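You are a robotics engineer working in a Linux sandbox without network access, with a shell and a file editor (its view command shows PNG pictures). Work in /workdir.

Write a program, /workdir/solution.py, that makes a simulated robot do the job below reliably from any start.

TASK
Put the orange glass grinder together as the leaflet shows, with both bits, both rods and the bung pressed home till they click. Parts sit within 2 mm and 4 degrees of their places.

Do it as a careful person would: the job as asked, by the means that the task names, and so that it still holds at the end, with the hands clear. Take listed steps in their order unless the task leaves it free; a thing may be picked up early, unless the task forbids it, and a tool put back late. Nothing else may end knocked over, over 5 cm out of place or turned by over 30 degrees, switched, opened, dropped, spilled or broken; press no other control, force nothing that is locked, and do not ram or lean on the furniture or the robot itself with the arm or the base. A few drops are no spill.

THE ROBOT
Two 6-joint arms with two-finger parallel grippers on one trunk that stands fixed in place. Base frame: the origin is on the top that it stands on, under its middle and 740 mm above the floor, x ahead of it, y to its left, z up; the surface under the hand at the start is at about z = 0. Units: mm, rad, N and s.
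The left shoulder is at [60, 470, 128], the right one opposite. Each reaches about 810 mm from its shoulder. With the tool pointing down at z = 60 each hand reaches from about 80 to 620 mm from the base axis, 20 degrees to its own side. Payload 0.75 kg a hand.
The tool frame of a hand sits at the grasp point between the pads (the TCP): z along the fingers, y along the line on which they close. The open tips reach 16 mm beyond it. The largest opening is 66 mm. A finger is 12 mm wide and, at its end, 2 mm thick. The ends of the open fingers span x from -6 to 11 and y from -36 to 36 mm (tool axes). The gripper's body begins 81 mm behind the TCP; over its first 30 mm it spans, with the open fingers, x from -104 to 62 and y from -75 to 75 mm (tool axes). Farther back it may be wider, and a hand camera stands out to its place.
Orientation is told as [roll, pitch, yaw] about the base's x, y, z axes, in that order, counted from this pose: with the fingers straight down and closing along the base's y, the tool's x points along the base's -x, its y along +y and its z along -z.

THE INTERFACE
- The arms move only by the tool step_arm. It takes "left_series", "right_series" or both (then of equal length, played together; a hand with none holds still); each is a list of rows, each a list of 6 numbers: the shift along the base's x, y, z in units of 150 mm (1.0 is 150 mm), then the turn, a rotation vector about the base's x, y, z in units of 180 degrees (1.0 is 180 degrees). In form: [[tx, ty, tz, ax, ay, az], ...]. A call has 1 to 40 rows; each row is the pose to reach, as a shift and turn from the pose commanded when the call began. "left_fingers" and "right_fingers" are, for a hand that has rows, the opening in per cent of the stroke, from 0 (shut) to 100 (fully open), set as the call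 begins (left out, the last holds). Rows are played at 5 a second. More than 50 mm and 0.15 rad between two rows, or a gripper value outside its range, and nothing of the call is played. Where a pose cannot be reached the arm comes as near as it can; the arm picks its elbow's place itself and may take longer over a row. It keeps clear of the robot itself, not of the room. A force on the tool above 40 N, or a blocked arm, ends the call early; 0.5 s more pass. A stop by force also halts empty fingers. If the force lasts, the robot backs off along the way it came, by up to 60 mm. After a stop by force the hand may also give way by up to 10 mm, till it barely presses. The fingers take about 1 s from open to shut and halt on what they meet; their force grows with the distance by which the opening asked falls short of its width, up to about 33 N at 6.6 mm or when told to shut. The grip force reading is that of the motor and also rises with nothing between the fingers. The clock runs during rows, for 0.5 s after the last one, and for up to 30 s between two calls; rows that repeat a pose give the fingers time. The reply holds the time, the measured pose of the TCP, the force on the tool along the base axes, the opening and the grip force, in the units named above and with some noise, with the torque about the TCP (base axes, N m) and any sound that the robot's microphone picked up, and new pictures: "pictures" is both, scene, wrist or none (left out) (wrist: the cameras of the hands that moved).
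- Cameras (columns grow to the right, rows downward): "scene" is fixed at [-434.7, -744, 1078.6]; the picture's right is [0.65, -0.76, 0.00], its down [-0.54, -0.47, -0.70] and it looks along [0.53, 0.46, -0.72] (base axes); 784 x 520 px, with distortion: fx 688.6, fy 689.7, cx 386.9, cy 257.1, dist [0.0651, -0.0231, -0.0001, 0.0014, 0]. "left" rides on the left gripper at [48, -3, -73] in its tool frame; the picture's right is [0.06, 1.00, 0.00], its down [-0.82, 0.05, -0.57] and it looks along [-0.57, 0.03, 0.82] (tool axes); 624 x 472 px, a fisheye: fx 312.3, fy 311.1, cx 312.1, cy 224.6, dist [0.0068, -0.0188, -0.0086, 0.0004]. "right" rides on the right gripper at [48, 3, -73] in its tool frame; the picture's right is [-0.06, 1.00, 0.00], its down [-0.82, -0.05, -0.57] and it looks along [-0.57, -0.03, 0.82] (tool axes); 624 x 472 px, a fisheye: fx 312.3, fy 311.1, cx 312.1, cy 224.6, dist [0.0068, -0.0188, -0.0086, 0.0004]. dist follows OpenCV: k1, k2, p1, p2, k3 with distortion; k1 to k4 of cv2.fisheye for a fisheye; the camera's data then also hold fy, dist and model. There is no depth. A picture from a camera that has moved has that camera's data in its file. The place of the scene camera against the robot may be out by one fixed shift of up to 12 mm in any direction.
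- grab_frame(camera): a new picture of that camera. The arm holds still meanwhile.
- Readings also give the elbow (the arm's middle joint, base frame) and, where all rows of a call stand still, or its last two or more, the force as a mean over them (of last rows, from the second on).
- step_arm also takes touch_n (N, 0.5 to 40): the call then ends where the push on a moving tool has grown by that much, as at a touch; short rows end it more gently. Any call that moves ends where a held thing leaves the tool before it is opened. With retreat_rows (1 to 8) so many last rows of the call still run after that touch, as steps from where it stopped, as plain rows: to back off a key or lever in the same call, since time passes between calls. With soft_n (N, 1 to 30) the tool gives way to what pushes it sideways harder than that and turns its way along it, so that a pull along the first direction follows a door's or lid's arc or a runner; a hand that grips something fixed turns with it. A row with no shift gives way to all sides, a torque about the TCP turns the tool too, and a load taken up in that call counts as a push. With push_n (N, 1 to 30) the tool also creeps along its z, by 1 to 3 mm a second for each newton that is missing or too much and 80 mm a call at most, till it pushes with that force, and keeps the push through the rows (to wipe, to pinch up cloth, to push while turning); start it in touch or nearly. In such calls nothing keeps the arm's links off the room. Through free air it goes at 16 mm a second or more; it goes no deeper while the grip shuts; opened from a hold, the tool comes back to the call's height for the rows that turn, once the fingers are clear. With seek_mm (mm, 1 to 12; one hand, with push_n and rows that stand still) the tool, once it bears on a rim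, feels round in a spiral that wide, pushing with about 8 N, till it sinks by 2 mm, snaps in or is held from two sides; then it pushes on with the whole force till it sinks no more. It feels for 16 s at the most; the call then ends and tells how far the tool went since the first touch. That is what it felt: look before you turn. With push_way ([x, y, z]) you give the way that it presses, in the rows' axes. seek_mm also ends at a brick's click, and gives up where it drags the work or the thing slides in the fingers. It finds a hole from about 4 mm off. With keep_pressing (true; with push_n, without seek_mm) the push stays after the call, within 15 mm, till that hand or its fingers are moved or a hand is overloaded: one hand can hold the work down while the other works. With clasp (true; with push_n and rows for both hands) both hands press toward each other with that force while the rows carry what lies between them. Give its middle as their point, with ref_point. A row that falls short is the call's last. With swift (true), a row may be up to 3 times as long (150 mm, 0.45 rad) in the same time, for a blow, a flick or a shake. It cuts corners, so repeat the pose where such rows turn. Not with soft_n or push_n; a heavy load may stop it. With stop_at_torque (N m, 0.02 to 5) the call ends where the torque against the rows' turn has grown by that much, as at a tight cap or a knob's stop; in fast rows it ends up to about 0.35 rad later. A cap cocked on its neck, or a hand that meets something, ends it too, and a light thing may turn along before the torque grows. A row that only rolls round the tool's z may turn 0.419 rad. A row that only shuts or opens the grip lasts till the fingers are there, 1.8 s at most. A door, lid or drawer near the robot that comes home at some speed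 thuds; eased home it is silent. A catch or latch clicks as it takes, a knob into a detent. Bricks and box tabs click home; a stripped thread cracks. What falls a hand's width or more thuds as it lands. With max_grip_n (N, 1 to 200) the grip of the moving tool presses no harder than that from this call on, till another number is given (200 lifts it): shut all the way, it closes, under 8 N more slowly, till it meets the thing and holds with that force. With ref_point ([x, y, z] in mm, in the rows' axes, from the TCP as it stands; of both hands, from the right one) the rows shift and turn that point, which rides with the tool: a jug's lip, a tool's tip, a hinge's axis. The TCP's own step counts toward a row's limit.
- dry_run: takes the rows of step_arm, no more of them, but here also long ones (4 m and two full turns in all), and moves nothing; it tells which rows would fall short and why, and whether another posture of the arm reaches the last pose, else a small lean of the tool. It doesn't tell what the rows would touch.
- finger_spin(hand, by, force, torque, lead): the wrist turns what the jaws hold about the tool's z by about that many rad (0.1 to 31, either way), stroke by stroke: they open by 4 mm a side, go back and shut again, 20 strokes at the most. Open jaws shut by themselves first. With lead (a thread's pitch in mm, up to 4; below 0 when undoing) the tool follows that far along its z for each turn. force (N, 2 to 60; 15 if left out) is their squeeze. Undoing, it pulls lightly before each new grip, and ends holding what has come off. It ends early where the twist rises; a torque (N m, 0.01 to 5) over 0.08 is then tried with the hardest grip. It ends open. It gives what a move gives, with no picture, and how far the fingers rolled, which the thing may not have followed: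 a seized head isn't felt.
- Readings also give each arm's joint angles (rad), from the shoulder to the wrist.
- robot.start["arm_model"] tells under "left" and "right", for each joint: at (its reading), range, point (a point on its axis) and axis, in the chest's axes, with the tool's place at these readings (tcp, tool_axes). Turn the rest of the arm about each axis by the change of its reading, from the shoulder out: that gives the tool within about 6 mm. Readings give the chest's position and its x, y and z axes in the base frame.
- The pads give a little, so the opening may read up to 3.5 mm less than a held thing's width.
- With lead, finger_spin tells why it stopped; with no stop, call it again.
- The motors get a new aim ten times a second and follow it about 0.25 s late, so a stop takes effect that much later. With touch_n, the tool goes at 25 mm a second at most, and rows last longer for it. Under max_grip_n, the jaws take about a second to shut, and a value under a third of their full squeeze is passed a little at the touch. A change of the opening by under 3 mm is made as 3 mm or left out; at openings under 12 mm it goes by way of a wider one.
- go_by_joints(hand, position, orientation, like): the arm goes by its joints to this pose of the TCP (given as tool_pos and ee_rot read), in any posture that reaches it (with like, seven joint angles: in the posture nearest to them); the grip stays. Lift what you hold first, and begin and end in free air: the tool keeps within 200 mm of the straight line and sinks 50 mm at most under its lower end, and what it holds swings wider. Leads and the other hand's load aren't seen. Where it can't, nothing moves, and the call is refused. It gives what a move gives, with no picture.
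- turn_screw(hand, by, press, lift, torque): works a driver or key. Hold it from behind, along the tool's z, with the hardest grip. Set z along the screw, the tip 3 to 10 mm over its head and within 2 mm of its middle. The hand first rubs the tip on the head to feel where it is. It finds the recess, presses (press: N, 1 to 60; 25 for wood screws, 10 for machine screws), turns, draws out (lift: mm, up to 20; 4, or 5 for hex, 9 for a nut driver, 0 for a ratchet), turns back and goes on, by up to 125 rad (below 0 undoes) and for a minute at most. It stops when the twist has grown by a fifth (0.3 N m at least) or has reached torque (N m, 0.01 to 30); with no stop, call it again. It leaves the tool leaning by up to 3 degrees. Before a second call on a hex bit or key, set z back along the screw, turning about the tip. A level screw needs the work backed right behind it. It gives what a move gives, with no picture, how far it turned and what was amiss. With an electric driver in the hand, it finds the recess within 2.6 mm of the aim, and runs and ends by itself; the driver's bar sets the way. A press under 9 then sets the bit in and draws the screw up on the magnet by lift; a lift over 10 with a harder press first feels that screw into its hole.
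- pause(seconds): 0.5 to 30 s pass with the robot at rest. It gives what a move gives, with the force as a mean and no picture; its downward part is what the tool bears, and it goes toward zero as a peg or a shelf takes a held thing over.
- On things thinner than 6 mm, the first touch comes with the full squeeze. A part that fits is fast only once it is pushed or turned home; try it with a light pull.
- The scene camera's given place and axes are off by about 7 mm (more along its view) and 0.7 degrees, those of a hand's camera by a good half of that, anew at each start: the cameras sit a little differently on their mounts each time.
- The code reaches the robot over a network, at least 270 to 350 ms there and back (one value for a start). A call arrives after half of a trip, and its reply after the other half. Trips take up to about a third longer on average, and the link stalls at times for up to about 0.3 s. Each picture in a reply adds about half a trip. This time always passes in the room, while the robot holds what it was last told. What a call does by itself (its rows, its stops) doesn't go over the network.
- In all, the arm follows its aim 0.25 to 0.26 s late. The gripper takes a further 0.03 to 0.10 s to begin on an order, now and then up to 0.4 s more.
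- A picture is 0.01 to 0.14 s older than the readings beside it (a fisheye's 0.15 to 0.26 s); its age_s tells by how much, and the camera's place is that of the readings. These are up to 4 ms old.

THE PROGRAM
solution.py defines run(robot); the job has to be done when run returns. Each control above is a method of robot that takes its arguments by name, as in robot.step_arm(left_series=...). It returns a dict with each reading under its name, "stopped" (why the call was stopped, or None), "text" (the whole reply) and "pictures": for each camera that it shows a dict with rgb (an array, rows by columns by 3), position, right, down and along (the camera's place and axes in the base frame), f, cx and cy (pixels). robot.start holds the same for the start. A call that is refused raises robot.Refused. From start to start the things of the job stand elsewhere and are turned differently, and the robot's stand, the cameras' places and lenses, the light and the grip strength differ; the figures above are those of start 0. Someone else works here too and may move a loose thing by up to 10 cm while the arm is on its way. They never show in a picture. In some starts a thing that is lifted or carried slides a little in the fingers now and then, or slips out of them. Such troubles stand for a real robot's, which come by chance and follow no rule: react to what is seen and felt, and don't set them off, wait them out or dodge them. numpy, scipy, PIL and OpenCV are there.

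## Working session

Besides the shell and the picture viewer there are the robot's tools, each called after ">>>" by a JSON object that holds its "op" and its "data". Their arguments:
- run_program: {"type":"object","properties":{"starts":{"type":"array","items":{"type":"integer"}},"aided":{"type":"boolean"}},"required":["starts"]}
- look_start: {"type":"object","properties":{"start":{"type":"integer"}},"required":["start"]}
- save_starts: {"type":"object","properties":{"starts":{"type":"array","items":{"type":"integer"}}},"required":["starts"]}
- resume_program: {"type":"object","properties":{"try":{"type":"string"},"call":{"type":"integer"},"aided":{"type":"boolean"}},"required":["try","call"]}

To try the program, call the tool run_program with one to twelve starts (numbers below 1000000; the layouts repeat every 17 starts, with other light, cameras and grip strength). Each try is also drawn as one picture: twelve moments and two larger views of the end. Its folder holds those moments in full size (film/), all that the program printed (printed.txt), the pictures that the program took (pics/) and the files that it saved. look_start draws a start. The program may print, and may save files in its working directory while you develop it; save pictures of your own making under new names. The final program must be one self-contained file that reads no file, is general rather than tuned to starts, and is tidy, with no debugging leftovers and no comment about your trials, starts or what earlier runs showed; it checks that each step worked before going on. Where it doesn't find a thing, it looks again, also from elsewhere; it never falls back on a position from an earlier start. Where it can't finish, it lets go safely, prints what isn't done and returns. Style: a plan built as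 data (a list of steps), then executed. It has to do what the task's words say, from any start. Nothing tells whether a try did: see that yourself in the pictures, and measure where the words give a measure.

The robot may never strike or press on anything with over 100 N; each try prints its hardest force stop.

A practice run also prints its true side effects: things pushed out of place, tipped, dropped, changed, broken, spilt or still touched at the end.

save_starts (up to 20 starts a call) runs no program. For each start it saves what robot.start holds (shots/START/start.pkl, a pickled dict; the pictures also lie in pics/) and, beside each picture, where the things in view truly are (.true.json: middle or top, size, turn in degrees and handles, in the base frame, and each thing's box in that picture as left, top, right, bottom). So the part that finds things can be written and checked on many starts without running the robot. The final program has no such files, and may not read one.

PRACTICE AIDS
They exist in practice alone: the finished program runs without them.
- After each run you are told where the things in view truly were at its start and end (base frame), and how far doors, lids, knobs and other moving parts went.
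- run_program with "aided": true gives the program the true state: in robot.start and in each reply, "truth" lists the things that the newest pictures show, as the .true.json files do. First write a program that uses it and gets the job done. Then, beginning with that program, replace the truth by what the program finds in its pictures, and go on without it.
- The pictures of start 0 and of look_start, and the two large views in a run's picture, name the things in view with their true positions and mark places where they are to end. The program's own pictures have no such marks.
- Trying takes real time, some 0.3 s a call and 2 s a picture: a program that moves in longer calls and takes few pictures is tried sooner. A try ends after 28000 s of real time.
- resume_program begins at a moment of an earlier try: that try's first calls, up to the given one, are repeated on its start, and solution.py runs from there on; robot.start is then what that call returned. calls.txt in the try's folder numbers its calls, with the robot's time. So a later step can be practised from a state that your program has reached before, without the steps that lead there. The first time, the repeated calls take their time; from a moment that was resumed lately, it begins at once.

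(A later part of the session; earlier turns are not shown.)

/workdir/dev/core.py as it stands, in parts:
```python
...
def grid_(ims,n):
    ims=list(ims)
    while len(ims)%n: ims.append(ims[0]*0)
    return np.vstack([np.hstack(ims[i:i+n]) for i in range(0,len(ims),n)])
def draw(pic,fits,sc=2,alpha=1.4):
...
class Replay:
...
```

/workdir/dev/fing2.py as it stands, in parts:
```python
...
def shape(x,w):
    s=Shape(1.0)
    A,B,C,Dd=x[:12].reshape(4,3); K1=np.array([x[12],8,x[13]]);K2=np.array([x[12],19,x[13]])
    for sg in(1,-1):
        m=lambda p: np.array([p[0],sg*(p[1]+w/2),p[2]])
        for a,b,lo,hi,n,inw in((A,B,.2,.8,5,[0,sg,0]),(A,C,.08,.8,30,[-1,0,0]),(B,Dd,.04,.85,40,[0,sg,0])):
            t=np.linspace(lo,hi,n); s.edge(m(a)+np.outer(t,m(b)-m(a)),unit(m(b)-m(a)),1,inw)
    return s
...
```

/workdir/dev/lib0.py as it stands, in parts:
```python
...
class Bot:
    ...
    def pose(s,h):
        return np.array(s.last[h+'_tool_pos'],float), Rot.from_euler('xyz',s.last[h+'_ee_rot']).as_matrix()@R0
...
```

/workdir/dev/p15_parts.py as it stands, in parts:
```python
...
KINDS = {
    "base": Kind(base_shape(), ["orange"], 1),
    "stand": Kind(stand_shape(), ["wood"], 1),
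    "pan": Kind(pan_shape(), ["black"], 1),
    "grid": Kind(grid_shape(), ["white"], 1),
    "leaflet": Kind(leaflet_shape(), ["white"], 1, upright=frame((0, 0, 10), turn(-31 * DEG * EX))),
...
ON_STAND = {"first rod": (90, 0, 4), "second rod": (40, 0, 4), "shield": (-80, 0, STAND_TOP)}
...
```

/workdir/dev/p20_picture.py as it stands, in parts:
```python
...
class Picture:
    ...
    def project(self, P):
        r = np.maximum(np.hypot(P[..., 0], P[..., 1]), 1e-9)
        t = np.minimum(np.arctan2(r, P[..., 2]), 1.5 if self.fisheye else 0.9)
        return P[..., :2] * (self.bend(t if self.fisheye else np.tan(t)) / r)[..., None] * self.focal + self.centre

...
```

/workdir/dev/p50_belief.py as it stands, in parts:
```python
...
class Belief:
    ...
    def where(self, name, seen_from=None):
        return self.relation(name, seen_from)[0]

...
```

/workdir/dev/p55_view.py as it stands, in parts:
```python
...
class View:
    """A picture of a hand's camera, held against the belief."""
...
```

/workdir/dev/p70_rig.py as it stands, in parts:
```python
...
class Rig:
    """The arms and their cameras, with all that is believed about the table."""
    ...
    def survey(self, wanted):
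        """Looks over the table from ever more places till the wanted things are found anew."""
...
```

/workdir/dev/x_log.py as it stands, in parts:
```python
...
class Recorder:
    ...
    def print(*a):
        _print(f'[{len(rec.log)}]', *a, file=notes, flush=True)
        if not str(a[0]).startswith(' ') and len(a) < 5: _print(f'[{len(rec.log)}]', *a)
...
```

```bash
cd /workdir/runs && sed -n '/small bit right\|small bit left/,/second rod left\|second rod right/p' 020_start0/notes.txt | cut -c1-170 | head -120
```

```text
[294] small bit right -0.06 tilt -7 at [ 0.  0. 10.] False
[300]    close right [19.58  1.05 -0.41  0.07]
[312]    grasp [ 0.32 -2.89  0.23]
[322]    close small bit [18.47  1.25  0.46  0.36]
[333]    rim 8.2 [ 0.42 -0.08  0.35]
[337]    felt [0.2 7.8 0.3] [-0.4 -0.3 11.5] seen [0.3 7.9 3.4] 
[338]    seek 15  it sank and bears again, or is held fro
[340]    felt [2.4 2.6 2.5] [-2.4 -2.  -0.4] seen [2.  2.9 2.5] 
[340]    press 15
[343]    felt [2.  2.6 1.8] [-0.7 -2.9 18.2] seen [1.9 2.7 1.5] 
[343]    press 22
[346]    felt [2.5 0.6 2.4] [-2.9 -5.6 26.8] seen [2.8 1.  2.4] 
[346]    press 29
[349]       only ['grid', 'small bit']
[349]    felt [2.9 1.4 4.9] [-4.  -7.  34.9] seen [2.9 1.9 5. ] 
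[349] small bit: it didn't go in
[358]    close small bit [21.26  0.72  1.18  0.37]
[369]    rim 8.2 [0.37 0.27 0.25]
[374]       only ['grid', 'small bit']
[374]    felt [0.2 6.2 0.4] [ 1.6  2.  13.6] seen [ 2.5 11.8  2.9] 
[375]    seek 15  it sank and bears again, or is held fro
[377]       only ['grid']
[377]    felt [2.2 6.8 3.1] [-2.3 -3.   0.8] seen [1.9 6.9 3.1] 
[377]    press 15
[380]       only ['grid']
[380]    felt [2.1 7.  3.9] [-0.9 -2.8 16.9] seen [2.  7.2 4. ] 
[381]    seek 22 
[383]       only ['stand', 'grid']
[383]    felt [2.  7.2 4.8] [ 2.9  9.1 16.7] seen [1.9 7.4 4.9] 
[383]    press 22
[386]       only ['stand', 'grid']
[386]    felt [2.2 7.7 6.6] [-4.7 -6.8 29.4] seen [2.  8.1 6.8] 
[387]    seek 29  the force on the tool passed its limit 
[389]       only ['stand', 'grid']
[389]    felt [ 2.1  9.2 10.1] [-1.8 -2.   2.6] seen [ 1.9  9.3 10.3] 
[389] small bit: it went askew
[393] small bit: the right arm can't go straight there
[400]    close small bit [21.47  1.03 -0.61  0.23]
[408] small bit left 0.33 tilt -30 at [0. 0. 9.] False
[414]    close left [20.05  0.8   0.97  0.32]
[426]    grasp [ 0.04 -1.02  0.56]
[436]    close small bit [23.1   1.01 -2.05  0.36]
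[438]       only ['stand', 'grid', 'small bit']
[445]    rim 8.2 [1.12 1.44 0.49]
[449]       only ['stand', 'grid', 'small bit']
[449]    felt [0.7 6.7 0.4] [  0.9 -10.6  11.8] seen [0.8 6.8 0.5] 
[450]    seek 15 it sank and bears again, or is held from
[452]       only ['stand', 'grid', 'small bit']
[452]    felt [2.9 5.2 1.1] [ 1.  -5.1  2.7] seen [ 1.   9.1 17.1] 
[452] small bit: it went askew
[462]       only ['grid', 'small bit']
[462]    close small bit [19.01  0.7   1.44  0.53]
[466]       only ['grid', 'small bit']
[473]    rim 8.2 [0.48 0.43 0.34]
[479]       only ['grid', 'small bit']
[479]    felt [1.8 6.2 0.7] [-1.7 -6.9  9.4] seen [0.1 8.3 9.8] 
[479] small bit: it went askew
[486]       only ['grid', 'small bit']
[488]       only ['grid', 'small bit']
[490]       only ['grid', 'small bit']
[490]    close small bit [21.    3.45  1.76  0.41]
[493]       only ['grid', 'small bit']
[497]    rim 8.2 [0.36 0.74 0.28]
[504]       only ['grid', 'small bit']
[504]    felt [0.2 6.9 0.5] [-2.5  8.1  6.5] seen [0.1 7.1 0.5] 
[505]    seek 15 it sank and bears again, or is held from
[506]    felt [0.6 0.9 3.3] [ 0.8 -1.4 -0.8] seen [0.6 0.9 3.3] CLICK
[511] first rod right -0.21 tilt -30 at [ 0.  0. 33.] False
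[517]    close right [24.1   3.03  1.16  0.42]
[533]    grasp [ 1.3  -1.51  0.38]
[544]    close first rod [24.59  1.06  0.8   0.24]
[550]    rim 14 [0.39 2.07 0.64]
[559]    felt [0.5 1.4 0.7] [-1.5 -1.2 12.2] seen [0.6 1.6 0.4] 
[559]    press 15
[561]    felt [1.7 0.6 1.2] [-2.4 -6.4  8.4] seen [1.7 0.5 1.1] CLICK
[566] second rod left -0.26 tilt -15 at [ 0.  0. 33.] False
```

```bash
cd /workdir/dev && cat sv.py && cat rp.py && cat lk.py && cat dbg3.py
```

```text
"""sv.py RUN FIRST LAST [scale] : contact sheet of the looks between two call numbers"""
from core import *
import sys
L=pickle.load(open(f'/workdir/runs/{sys.argv[1]}/log.pkl','rb')); a,b=int(sys.argv[2]),int(sys.argv[3]); sc=float(sys.argv[4]) if len(sys.argv)>4 else 1
ims=[]
for v in L['views']:
    if a<=v['call']<=b:
        im=cv2.imdecode(L['log'][v['call']-1][2]['pictures'][v['hand']]['rgb'],1)[:,:,::-1]
        im=cv2.resize(cv2.convertScaleAbs(im,alpha=1.4),None,fx=sc,fy=sc,interpolation=cv2.INTER_CUBIC if sc>1 else cv2.INTER_AREA)
        for n in v['notes']:
            if n['px'] is not None:
                for p,m in zip(n['px'],n['merit']):
                    q=(p+.5)*sc-.5; cv2.circle(im,(int(q[0]*8),int(q[1]*8)),int(5+2*sc),((0,255,0) if n['ok'] else (0,255,255)) if m>.3 else (255,0,255),-1,cv2.LINE_AA,3)
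        cv2.putText(im,str(v['call']),(5,22),0,.7,(255,255,255),2)
        if len(sys.argv)>5: im=im[:int(330*sc),int(112*sc):int(512*sc)]; cv2.putText(im,str(v['call']),(5,22),0,.7,(255,255,255),2)
        ims.append(im)
        print(v['call'],v['hand'][0],*[f"{n['name']}{'' if n['ok'] else '!!'} {n['score']:.2f} {n['agreement']:.2f} s{n['support']:.0f} x{n['surprise']:.0f} |" for n in v['notes']])
cv2.imwrite('/workdir/tmp/a.png',grid_(ims,max(1,min(len(ims),int(1950/ims[0].shape[1])))))
"""rp.py RUN : replays the present code on a log till it diverges"""
from core import *
import sys,time
R=Replay(sys.argv[1]); t=time.time()
try: run(R)
except Done: pass
print('replayed',len(R.log),'of',len(R.L['log']),'%.0fs'%(time.time()-t))
"""lk.py RUN FIRST LAST : looks with their fits, and the belief against the truth"""
from core import *
import sys
L=pickle.load(open(f'/workdir/runs/{sys.argv[1]}/log.pkl','rb')); a,b=int(sys.argv[2]),int(sys.argv[3])
for v in L['views']:
    if a<=v['call']<=b:
        r=L['log'][v['call']-1][2]; tr={TRUE.get(t['name'],t['name']):t for t in r.get('truth',[])}
        s=' '.join(f"{n['name']}{'' if n['ok'] else '!'} {n['score']:.2f}/{n['support']:.0f}/{n['surprise']:.0f}" for n in v['notes'])
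        print(v['call'],v['hand'][0],s)
        if v['notes'] and len(sys.argv)>4:
            W=v['notes'][-1]['where']
            for n in sys.argv[4:]:
                if n in tr and 'base' in tr:
                    T=inverse(W['base'])@W[n]; t,bs=tr[n],tr['base']
                    d=turn(-EZ*bs['yaw']*DEG)@(np.array(t['centre'])-bs['centre'])+KINDS['base'].middle
                    print('      ',n,'believed',apply(T,KINDS[n].middle).round(1),(Rotation.from_matrix(T[:3,:3]).as_rotvec()/DEG).round(1),'true',d.round(1),t.get('tilt'),t['yaw']-bs['yaw'])
from core import *
R=Replay('017_start5',upto=11); rig=Rig(R)
_att=View.attempt
fits=[]
def att(s,shape,guess,cov,but):
    g=_att(s,shape,guess,cov,but)
    if shape is KINDS['base'].shape:
        T=s.belief.where(s.camera)@g.fit.pose if g.fit else guess
        print(len(R.log),guess[:3,3],np.degrees(np.arctan2(guess[1,0],guess[0,0])).round(),'->',T[:3,3],np.degrees(np.arctan2(T[1,0],T[0,0])).round(),'score %.2f agree %.2f supp %.0f share %.2f'%(g.score,g.agreement,g.support,g.share))
        if len(R.log)==10 and g.fit: fits.append(draw(s.picture,[g.fit],2,1.2)[60:560,100:600])
    return g
View.attempt=att
try: rig.survey(set(KINDS) - set(ON_STAND))
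except Done: pass
cv2.imwrite('/workdir/tmp/a.png',grid_(fits,3))
```

```bash
cd /workdir/dev && export OMP_NUM_THREADS=1 && python3 sv.py 021_start13 0 112 0.5 && python3 -c "
import cv2;print(cv2.imread('/workdir/tmp/a.png').shape)"
```

```text
6 l stand 0.69 0.86 s336 x1 | bung 0.65 0.98 s13 x0 |
8 r grid 0.83 0.95 s238 x3 | sponge 0.70 0.89 s24 x0 | large bit 0.73 0.65 s25 x3 |
10 l stand 0.53 1.00 s39 x3 | base 0.59 0.74 s119 x2 | leaflet 0.66 0.78 s42 x5 |
13 r base 0.73 0.89 s71 x6 | grid 0.87 0.99 s163 x2 |
16 l base 0.67 0.84 s90 x2 | stand 0.84 1.00 s82 x0 | pan 0.52 0.95 s160 x5 |
18 r base 0.67 0.80 s92 x2 | grid 0.86 0.93 s252 x1 |
20 l
23 r
26 l base 0.71 0.56 s58 x1 |
29 r base 0.63 0.87 s40 x1 |
32 l stand 0.65 1.00 s95 x1 |
34 r grid 0.74 0.97 s52 x2 |
36 l base 0.70 0.87 s140 x1 | stand 0.77 1.00 s64 x0 |
39 r base 0.74 0.92 s142 x1 | grid 0.89 0.91 s288 x2 |
42 l base 0.80 0.59 s49 x0 | stand 0.72 0.93 s132 x4 |
44 r grid 0.83 0.94 s237 x1 |
46 l base 0.59 0.75 s118 x0 | stand 0.57 1.00 s39 x2 |
49 r base 0.76 0.91 s79 x1 | grid 0.86 1.00 s157 x1 |
52 l base 0.70 0.84 s94 x1 | pan 0.52 0.94 s159 x3 | stand 0.85 1.00 s82 x0 |
54 r grid 0.87 0.94 s246 x1 |
56 l
59 r
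62 l base 0.69 0.60 s56 x1 |
65 r base 0.64 0.85 s41 x0 |
68 l stand 0.65 1.00 s95 x1 |
70 r grid 0.71 0.95 s47 x0 |
72 l base 0.71 0.85 s139 x1 | stand 0.77 1.00 s62 x0 |
75 r base 0.74 0.92 s144 x1 | grid 0.89 0.92 s291 x1 |
78 l base 0.82 0.57 s50 x0 | stand 0.72 0.94 s132 x4 |
80 r grid 0.83 0.95 s238 x1 |
82 l base 0.59 0.76 s119 x0 | stand 0.57 1.00 s40 x2 |
85 r base 0.78 0.91 s74 x0 | grid 0.87 0.98 s164 x1 |
88 l base 0.69 0.84 s92 x1 | pan 0.52 0.95 s160 x2 | stand 0.85 1.00 s82 x0 |
90 r grid 0.87 0.94 s247 x1 |
92 l
95 r
98 l base 0.71 0.53 s58 x1 |
101 r base 0.63 0.86 s40 x0 |
104 l stand 0.65 1.00 s96 x1 |
106 r grid 0.73 0.97 s50 x1 |
108 l base 0.68 0.87 s140 x0 | stand 0.77 1.00 s64 x0 |
111 r base 0.74 0.92 s145 x1 | grid 0.89 0.93 s296 x1 |
(1652, 1872, 3)
```

View /workdir/tmp/a.png

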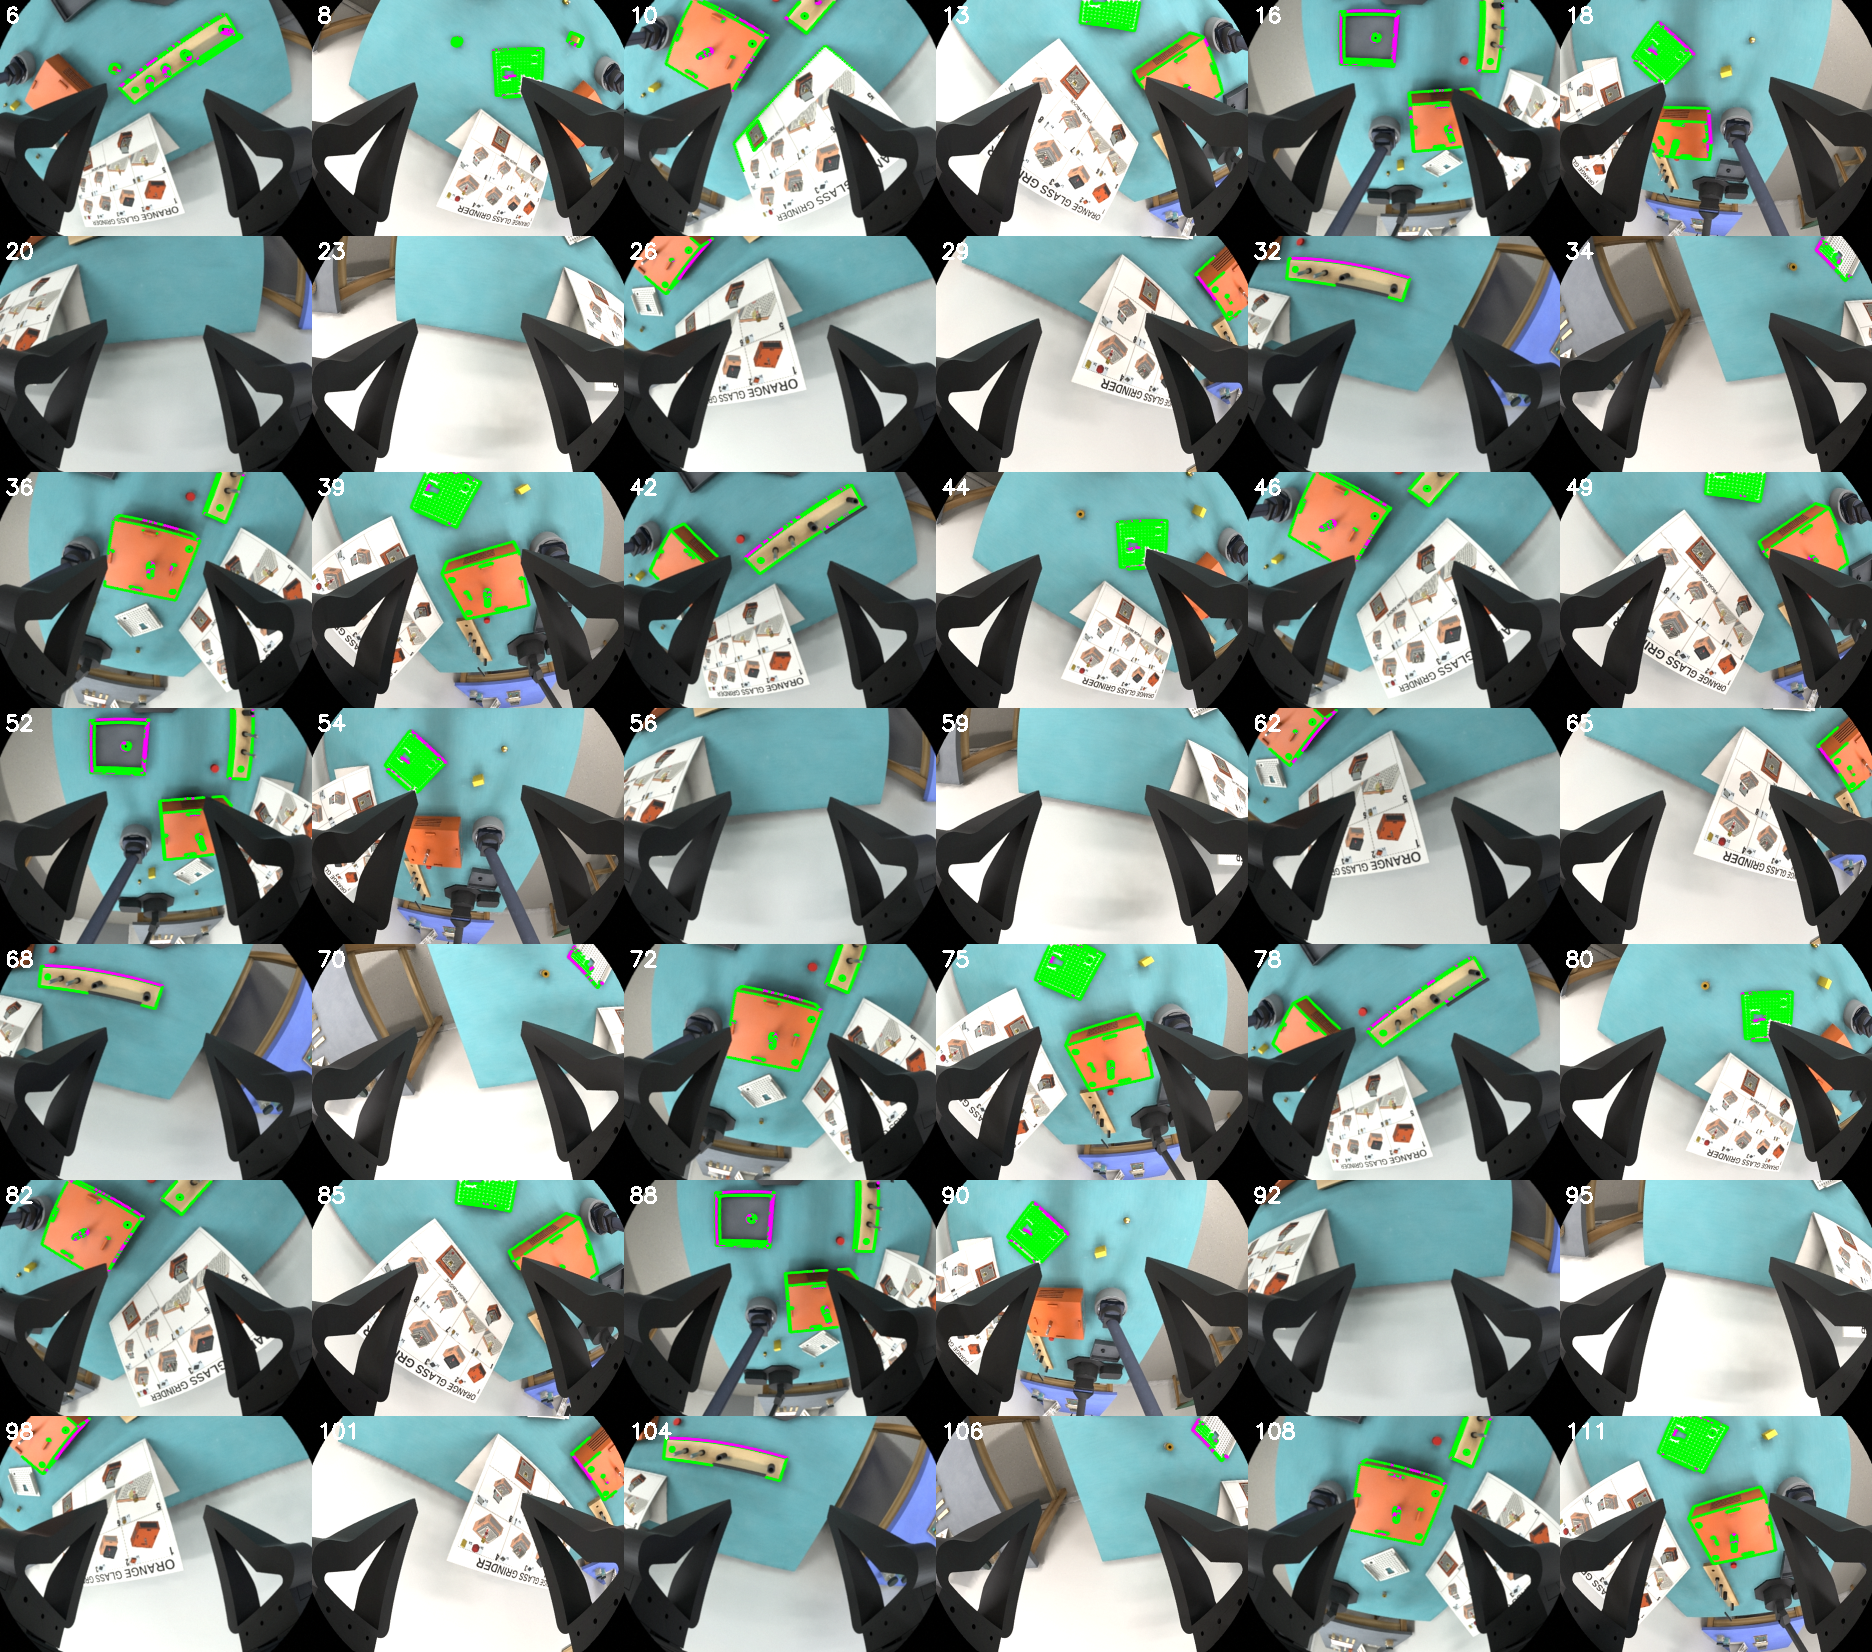

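```bash
cd /workdir/dev && export OMP_NUM_THREADS=1 && cat core.py && cat > dbg4.py <<'EOF'
from core import *
import sys
R=Replay(sys.argv[1],upto=int(sys.argv[2])); rig=Rig(R)
_ex=View.examine
fits=[]
def ex(s,name,ray,height,but):
    g=_ex(s,name,ray,height,but)
    if name in ('small bit','large bit','sponge'):
        T=s.belief.where(s.camera)@g.fit.pose if g.fit else g.guess
        print(len(R.log),name,'but',but,T[:3,3].round(),'up %.2f'%T[2,2],'score %.2f agree %.2f supp %.0f share %.2f worth %.2f dist %.0f'%(g.score,g.agreement,g.support,g.share,g.worth,g.distance),g.good)
        if g.fit and but==['small bit']:
            u,v=s.picture.project(g.fit.pose[None,:3,3])[0].astype(int)
            fits.append(draw(s.picture,[g.fit],6,1.2)[max(0,6*v-120):max(0,6*v-120)+240,max(0,6*u-120):max(0,6*u-120)+240])
    return g
View.examine=ex
try: rig.survey(set(KINDS) - set(ON_STAND))
except Done: pass
cv2.imwrite('/workdir/tmp/a.png',grid_([f for f in fits if f.shape[:2]==(240,240)],6))
EOF
python3 dbg4.py 021_start13 40; cp /workdir/tmp/a.png /workdir/tmp/b.png; python3 dbg4.py 021_start16 40
```

```text
import glob,json,pickle,os
_d=os.path.dirname(os.path.abspath(__file__))
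for _f in sorted(glob.glob(_d+'/p[0-9][0-9]_*.py')): exec(compile(open(_f).read(),_f,'exec'))
from scipy.optimize import least_squares
np.set_printoptions(precision=2,suppress=True,linewidth=200)
R0=np.diag([-1.,1,-1])
def loadpic(f):
    j=json.load(open(f[:-4]+'.json')); j['rgb']=cv2.imread(f)[:,:,::-1].copy(); return j
def toolT(r,h): return frame(r[h+'_tool_pos'],Rotation.from_euler('xyz',r[h+'_ee_rot']).as_matrix()@R0)
def grid_(ims,n):
    ims=list(ims)
    while len(ims)%n: ims.append(ims[0]*0)
    return np.vstack([np.hstack(ims[i:i+n]) for i in range(0,len(ims),n)])
def draw(pic,fits,sc=2,alpha=1.4):
    im=cv2.resize(cv2.convertScaleAbs(pic.rgb[:,:,::-1],alpha=alpha),None,fx=sc,fy=sc,interpolation=cv2.INTER_CUBIC)
    for f in fits:
        if not hasattr(f,'merit'): continue
        px=pic.project(apply(f.pose,f.outline.points))
        for p,m in zip(px,f.merit):
            q=(p+.5)*sc-.5
            cv2.circle(im,(int(q[0]*8),int(q[1]*8)),8,(0,255,0) if m>.3 else (255,0,255),-1,cv2.LINE_AA,3)
    return im
def gn(res,v,iters=3,h=1e-4,c=2.0):
    v=np.array(v,float)
    for _ in range(iters):
        r=res(v); J=np.array([(res(v+h*e)-r)/h for e in np.eye(len(v))]).T
        for k in range(3):
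            rr=r if k==0 else r+J@d
            w=1/(1+(rr/c)**2) if c else np.ones(len(r))
            H=(J.T*w)@J; d=-np.linalg.solve(H,J.T@(w*r))
        v=v+d
    return v,res(v),np.linalg.inv(H)

def loadlog(d):
    L=pickle.load(open(f'/workdir/runs/{d}/log.pkl','rb'))
    for e in L['log']:
        if 'pic' in e: e['pic']['rgb']=cv2.imdecode(e['pic']['rgb'],1)
    return L
def crop(im,px,half,size=240):
    M=np.array([[size/2/half,0,size/2-px[0]*size/2/half],[0,size/2/half,size/2-px[1]*size/2/half]])
    return cv2.warpAffine(im,M,(size,size),flags=cv2.INTER_CUBIC)
class Done(BaseException): pass
class Replay:
    class Refused(Exception): pass
    def __init__(s,run,upto=10**9):
        s.L=pickle.load(open(f'/workdir/runs/{run}/log.pkl','rb')); s.start=s.unpack(s.L['start']); s.log=[]; s.upto=upto; s.strict=True
    def unpack(s,r): return {**r,'pictures':{k:{**d,'rgb':cv2.imdecode(d['rgb'],1)} for k,d in r['pictures'].items()}}
    def __getattr__(s,name):
        def call(**k):
            if len(s.log)>=min(s.upto,len(s.L['log'])): raise Done()
            n,k0,r=s.L['log'][len(s.log)]
            if n!=name or set(k)!=set(k0):
                print('diverged at',len(s.log)+1,name,n); raise Done()
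            s.log.append(0); return s.unpack(r)
        return call
def relook(run,rig=None,upto=10**9):
    """yields (call, rig, hand) for each picture of a run, with the arms' readings kept up"""
    R=Replay(run); rig=Rig(R)
    for i,(n,k,r) in enumerate(R.L['log']):
        if i>=upto: break
        if n=='grab_frame':
            R.log=[0]*i; yield i+1,rig,k['camera']
        else:
            a=rig.arms[k.get('hand') or ('left' if 'left_series' in k else 'right')]; a.read(r); rig.belief.track(a)
def logged_views(run,pick):
    """yields (view record, picture, where) for logged looks for which pick(record) holds"""
    L=pickle.load(open(f'/workdir/runs/{run}/log.pkl','rb')); table={h:[] for h in HANDS}; opening={h:66 for h in HANDS}; views={v['call']:v for v in L['views']}
    for i,(n,k,r) in enumerate(L['log'],1):
        for h in HANDS: opening[h]=r.get(h+'_grip_width',opening[h])
        if i in views:
            v=views[i]; h=v['hand']
            if len(table[h])<4 or (v['notes'] and pick(v)):
                d=r['pictures'][h]; d={**d,'rgb':cv2.imdecode(d['rgb'],1)}
                if len(table[h])<4:
                    rgb=d['rgb'].astype(float).reshape(-1,3)[::7]; table[h].append(rgb[(rgb[:,1]>1.2*rgb[:,0]+3)&(rgb[:,2]>1.15*rgb[:,0])])
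                if v['notes'] and pick(v):
                    p=Picture(d,COLOURS['table'][:3]/np.median(np.vstack(table[h]),0)); W=v['notes'][-1]['where']
                    mask_fingers(p,inverse(W[h])@W[h+' camera'],GRIPS[v['held']].width if v['held'] else opening[h])
                    yield v,p,W
TRUE={'grinder motor base':'base','grinder water pan':'pan','grinder work grid':'grid','wick sponge':'sponge','large grinding bit':'large bit','small grinding bit':'small bit','filler bung':'bung','draining stand':'stand','grinder leaflet':'leaflet'}
def layouts():
    out=[]
    for l in open('/workdir/tmp/truth.txt'):
        if l[0]!=' ': out.append({}); continue
        m=re.match(r' +([a-z ]+) (\(.*\)) (\[.*\]) (\S+) (\S+)',l)
        if m[1] in TRUE: out[-1][TRUE[m[1]]]=(eval(m[2]),float(m[4]),float(m[5]))
    return out
def fake_rig(k):
    class R: start=pickle.load(open(f'/workdir/shots/{k}/start.pkl','rb'))
    rig=Rig(R); b=rig.belief
    for n,(c,yaw,tilt) in layouts()[k].items():
        rest=KINDS[n].rests[0 if not tilt else 1 if tilt<60 else 2]
        T=frame(rotation=turn(EZ*yaw*DEG))@rest
        if n=='leaflet': T=frame((c[0],c[1],0))@T@frame(); T[:2,3]-=apply(frame(rotation=turn(EZ*yaw*DEG)),(0,90,0))[:2]
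        else: T[:2,3]+=np.array(c[:2])-apply(T,KINDS[n].middle)[:2]
        b.place(n,T,None,spread(1,1,1,1,1,1))
    for n,s in ON_STAND.items(): b.place(n,frame(s),'stand',spread(1,1,1,1,1,1))
    for a in rig.arms.values(): a.joints=PARKED.copy(); b.track(a)
    return rig
6 sponge but ['sponge'] [  34. -164.    0.] up 1.00 score 0.76 agree 0.86 supp 16 share 1.00 worth 0.65 dist 671 True
6 large bit but ['sponge'] [  37. -179.   -0.] up 1.00 score 0.00 agree 0.00 supp 0 share 0.00 worth 0.00 dist 690 False
6 small bit but ['sponge'] [  46. -157.    6.] up -0.00 score 0.29 agree 0.43 supp 3 share 0.99 worth 0.11 dist 692 False
6 large bit but ['large bit'] [  37. -179.   -0.] up 1.00 score 0.00 agree 0.00 supp 0 share 0.00 worth 0.00 dist 690 False
6 large bit but ['large bit'] [322. 283.  26.] up 0.05 score 0.18 agree 0.33 supp 3 share 0.67 worth 0.06 dist 412 False
6 small bit but ['small bit'] [  46. -157.    6.] up -0.00 score 0.29 agree 0.43 supp 3 share 0.99 worth 0.11 dist 692 False
6 small bit but ['small bit'] [286. 243.  21.] up 1.00 score 0.00 agree 0.27 supp 0 share 0.99 worth 0.00 dist 401 False
8 sponge but ['sponge'] [  62. -166.   -0.] up 1.00 score 0.70 agree 0.89 supp 24 share 1.00 worth 0.62 dist 439 True
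8 large bit but ['sponge'] [  64. -177.   24.] up -1.00 score 0.26 agree 0.39 supp 7 share 0.99 worth 0.09 dist 447 False
8 small bit but ['sponge'] [  61. -173.    7.] up 0.00 score 0.25 agree 0.45 supp 4 share 0.99 worth 0.10 dist 457 False
8 sponge but ['sponge'] [ 260. -381.    1.] up 1.00 score 0.25 agree 0.28 supp 10 share 1.00 worth 0.07 dist 376 False
8 sponge but ['sponge'] [   5. -263.   -0.] up 1.00 score 0.00 agree 0.00 supp 0 share 0.00 worth 0.00 dist 423 False
8 large bit but ['large bit'] [ 270. -383.   -0.] up 1.00 score 0.73 agree 0.65 supp 25 share 0.99 worth 0.47 dist 389 True
8 sponge but ['large bit'] [ 264. -390.   -0.] up 1.00 score 0.00 agree 0.31 supp 0 share 1.00 worth 0.00 dist 377 False
8 small bit but ['large bit'] [ 271. -384.   -0.] up 1.00 score 0.00 agree 0.33 supp 0 share 0.99 worth 0.00 dist 387 False
8 large bit but ['large bit'] [   9. -248.    9.] up -0.00 score 0.53 agree 0.67 supp 5 share 0.37 worth 0.32 dist 442 False
8 small bit but ['small bit'] [ 260. -384.   30.] up 0.97 score 0.39 agree 0.57 supp 8 share 0.99 worth 0.22 dist 363 False
8 small bit but ['small bit'] [   2. -248.    0.] up 1.00 score 0.51 agree 0.71 supp 5 share 0.69 worth 0.36 dist 438 False
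10 small bit but ['small bit'] [  19. -190.    8.] up -0.00 score 0.45 agree 0.46 supp 3 share 0.63 worth 0.19 dist 583 False
10 small bit but ['small bit'] [  -6. -254.    2.] up 1.00 score 0.67 agree 0.66 supp 9 share 0.99 worth 0.44 dist 635 True
10 sponge but ['small bit'] [  43. -177.    2.] up 1.00 score 0.49 agree 0.71 supp 10 share 0.64 worth 0.35 dist 599 True
10 large bit but ['small bit'] [  -3. -243.    9.] up -0.00 score 0.43 agree 0.50 supp 8 share 0.99 worth 0.19 dist 641 False
10 small bit but ['small bit'] [291. 244.  21.] up 1.00 score 0.00 agree 0.23 supp 0 share 0.99 worth 0.00 dist 364 False
16 small bit but ['small bit'] [ 43.  38. 172.] up 0.05 score 0.27 agree 0.74 supp 5 share 0.99 worth 0.18 dist 380 False
16 small bit but ['small bit'] [280. 241.  21.] up 1.00 score 0.00 agree 0.33 supp 0 share 0.99 worth 0.00 dist 440 False
16 small bit but ['small bit'] [ 17.  89. 284.] up 1.00 score 0.00 agree 0.19 supp 0 share 0.99 worth 0.00 dist 259 False
18 small bit but ['small bit'] [  -9. -255.    0.] up 1.00 score 0.49 agree 0.48 supp 10 share 0.99 worth 0.24 dist 387 False
29 small bit but ['small bit'] [297. 233.  28.] up -0.01 score 0.15 agree 0.34 supp 2 share 0.99 worth 0.05 dist 635 False
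32 small bit but ['small bit'] [284. 252.  21.] up 1.00 score 0.00 agree 0.26 supp 0 share 0.99 worth 0.00 dist 450 False
34 small bit but ['small bit'] [ 262. -382.   22.] up 0.97 score 0.41 agree 0.47 supp 8 share 0.99 worth 0.19 dist 379 False
36 small bit but ['small bit'] [287. 237.  21.] up 1.00 score 0.00 agree 0.28 supp 0 share 0.99 worth 0.00 dist 394 False
39 small bit but ['small bit'] [293. 236.  28.] up 0.01 score 0.14 agree 0.29 supp 2 share 0.99 worth 0.04 dist 584 False
39 small bit but ['small bit'] [313. 199.  24.] up 0.02 score 0.46 agree 0.33 supp 7 share 0.99 worth 0.14 dist 554 False
6 large bit but ['large bit'] [307. 106.  27.] up 0.03 score 0.51 agree 0.56 supp 2 share 0.13 worth 0.26 dist 472 False
6 small bit but ['small bit'] [334. 132.  21.] up 1.00 score 0.00 agree 0.00 supp 0 share 0.00 worth 0.00 dist 469 False
8 sponge but ['sponge'] [ 171. -337.   -3.] up 1.00 score 0.52 agree 0.62 supp 19 share 0.99 worth 0.32 dist 363 True
8 large bit but ['sponge'] [ 169. -341.    0.] up 1.00 score 0.21 agree 0.53 supp 7 share 0.99 worth 0.11 dist 375 False
8 small bit but ['sponge'] [ 166. -341.    0.] up 1.00 score 0.25 agree 0.38 supp 5 share 0.98 worth 0.10 dist 371 False
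8 sponge but ['sponge'] [ 103. -349.    0.] up 1.00 score 0.00 agree 0.00 supp 0 share 0.00 worth 0.00 dist 369 False
8 sponge but ['sponge'] [ 110. -207.    0.] up 1.00 score 0.00 agree 0.10 supp 0 share 1.00 worth 0.00 dist 400 False
8 large bit but ['large bit'] [ 108. -326.    0.] up 1.00 score 0.00 agree 0.00 supp 0 share 0.00 worth 0.00 dist 382 False
8 large bit but ['large bit'] [ 121. -227.    9.] up -0.00 score 0.21 agree 0.27 supp 5 share 0.99 worth 0.05 dist 411 False
8 small bit but ['small bit'] [ 108. -327.   -0.] up 1.00 score 0.00 agree 0.00 supp 0 share 0.00 worth 0.00 dist 379 False
8 small bit but ['small bit'] [ 120. -194.    0.] up 1.00 score 0.00 agree 0.25 supp 0 share 0.99 worth 0.00 dist 413 False
10 large bit but ['large bit'] [ 150. -211.    0.] up 1.00 score 0.00 agree 0.00 supp 0 share 0.00 worth 0.00 dist 567 False
10 large bit but ['large bit'] [341. 132.  21.] up 1.00 score 0.00 agree 0.32 supp 0 share 0.99 worth 0.00 dist 381 False
10 small bit but ['small bit'] [ 145. -226.    7.] up -0.00 score 0.44 agree 0.05 supp 3 share 0.39 worth 0.02 dist 586 False
10 small bit but ['small bit'] [342. 130.  21.] up 1.00 score 0.00 agree 0.22 supp 0 share 0.99 worth 0.00 dist 378 False
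13 large bit but ['large bit'] [339.  59.  23.] up 0.00 score 0.17 agree 0.32 supp 4 share 0.99 worth 0.05 dist 444 False
13 large bit but ['large bit'] [359. 101.  30.] up -0.03 score 0.09 agree 0.29 supp 2 share 1.00 worth 0.02 dist 469 False
13 small bit but ['small bit'] [339.  80.  20.] up 0.07 score 0.36 agree 0.35 supp 7 share 0.99 worth 0.12 dist 456 False
13 small bit but ['small bit'] [333. 108.  20.] up 1.00 score 0.00 agree 0.27 supp 0 share 0.99 worth 0.00 dist 458 False
16 large bit but ['large bit'] [ 114. -200.   -0.] up 1.00 score 0.68 agree 0.53 supp 13 share 0.99 worth 0.36 dist 659 True
16 sponge but ['large bit'] [ 149. -194.    7.] up -0.00 score 0.29 agree 0.33 supp 4 share 0.53 worth 0.08 dist 669 False
16 small bit but ['large bit'] [ 118. -205.    7.] up 0.00 score 0.40 agree 0.61 supp 4 share 0.99 worth 0.22 dist 673 False
16 large bit but ['large bit'] [ 106. -321.   10.] up 0.00 score 0.47 agree 0.60 supp 7 share 0.99 worth 0.25 dist 765 True
16 sponge but ['large bit'] [ 106. -300.   13.] up 0.00 score 0.33 agree 0.10 supp 8 share 0.99 worth 0.03 dist 755 False
16 small bit but ['large bit'] [ 109. -328.    0.] up 1.00 score 0.65 agree 0.63 supp 7 share 0.99 worth 0.41 dist 761 True
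16 large bit but ['large bit'] [354. 131.  29.] up 0.02 score 0.20 agree 0.17 supp 5 share 1.00 worth 0.03 dist 517 False
16 small bit but ['small bit'] [ 118. -205.    7.] up 0.00 score 0.40 agree 0.61 supp 4 share 0.99 worth 0.22 dist 673 False
16 small bit but ['small bit'] [ 109. -328.    0.] up 1.00 score 0.65 agree 0.63 supp 7 share 0.99 worth 0.41 dist 761 True
16 sponge but ['small bit'] [ 106. -300.   13.] up 0.00 score 0.33 agree 0.10 supp 8 share 0.99 worth 0.03 dist 755 False
16 large bit but ['small bit'] [ 106. -321.   10.] up 0.00 score 0.47 agree 0.60 supp 7 share 0.99 worth 0.25 dist 765 True
16 small bit but ['small bit'] [331. 127.  21.] up 1.00 score 0.00 agree 0.37 supp 0 share 0.99 worth 0.00 dist 503 False
18 large bit but ['large bit'] [ 116. -201.   -0.] up 1.00 score 0.61 agree 0.52 supp 21 share 0.99 worth 0.32 dist 401 True
18 sponge but ['large bit'] [ 114. -202.    0.] up 1.00 score 0.00 agree 0.29 supp 0 share 0.99 worth 0.00 dist 389 False
18 small bit but ['large bit'] [ 117. -199.   -0.] up 1.00 score 0.00 agree 0.38 supp 0 share 0.99 worth 0.00 dist 399 False
18 large bit but ['large bit'] [ 110. -334.    9.] up 0.00 score 0.19 agree 0.23 supp 5 share 0.99 worth 0.04 dist 384 False
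18 small bit but ['small bit'] [ 108. -212.   28.] up 0.97 score 0.40 agree 0.40 supp 8 share 0.99 worth 0.16 dist 372 False
18 small bit but ['small bit'] [ 111. -328.    0.] up 1.00 score 0.35 agree 0.39 supp 7 share 0.99 worth 0.13 dist 380 False
20 small bit but ['small bit'] [326. 121.  21.] up 1.00 score 0.00 agree 0.00 supp 0 share 0.00 worth 0.00 dist 469 False
26 small bit but ['small bit'] [337. 130.  21.] up 1.00 score 0.00 agree 0.24 supp 0 share 0.99 worth 0.00 dist 392 False
29 small bit but ['small bit'] [347. 112.  29.] up -0.02 score 0.14 agree 0.27 supp 2 share 0.99 worth 0.03 dist 538 False
36 small bit but ['small bit'] [ 110. -330.   -0.] up 1.00 score 0.63 agree 0.63 supp 8 share 0.99 worth 0.40 dist 654 True
36 sponge but ['small bit'] [ 110. -297.    0.] up 1.00 score 0.00 agree 0.14 supp 0 share 1.00 worth 0.00 dist 624 False
36 large bit but ['small bit'] [ 113. -329.    9.] up -0.00 score 0.37 agree 0.48 supp 6 share 1.00 worth 0.16 dist 669 False
36 small bit but ['small bit'] [ 119. -183.   24.] up 1.00 score 0.37 agree 0.37 supp 5 share 0.90 worth 0.14 dist 527 False
36 small bit but ['small bit'] [333. 120.  21.] up 1.00 score 0.00 agree 0.30 supp 0 share 0.99 worth 0.00 dist 424 False
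39 small bit but ['small bit'] [ 116. -200.   25.] up 1.00 score 0.00 agree 0.33 supp 0 share 0.98 worth 0.00 dist 345 False
39 small bit but ['small bit'] [335. 116.  27.] up -0.00 score 0.25 agree 0.16 supp 4 share 0.99 worth 0.04 dist 522 False
```

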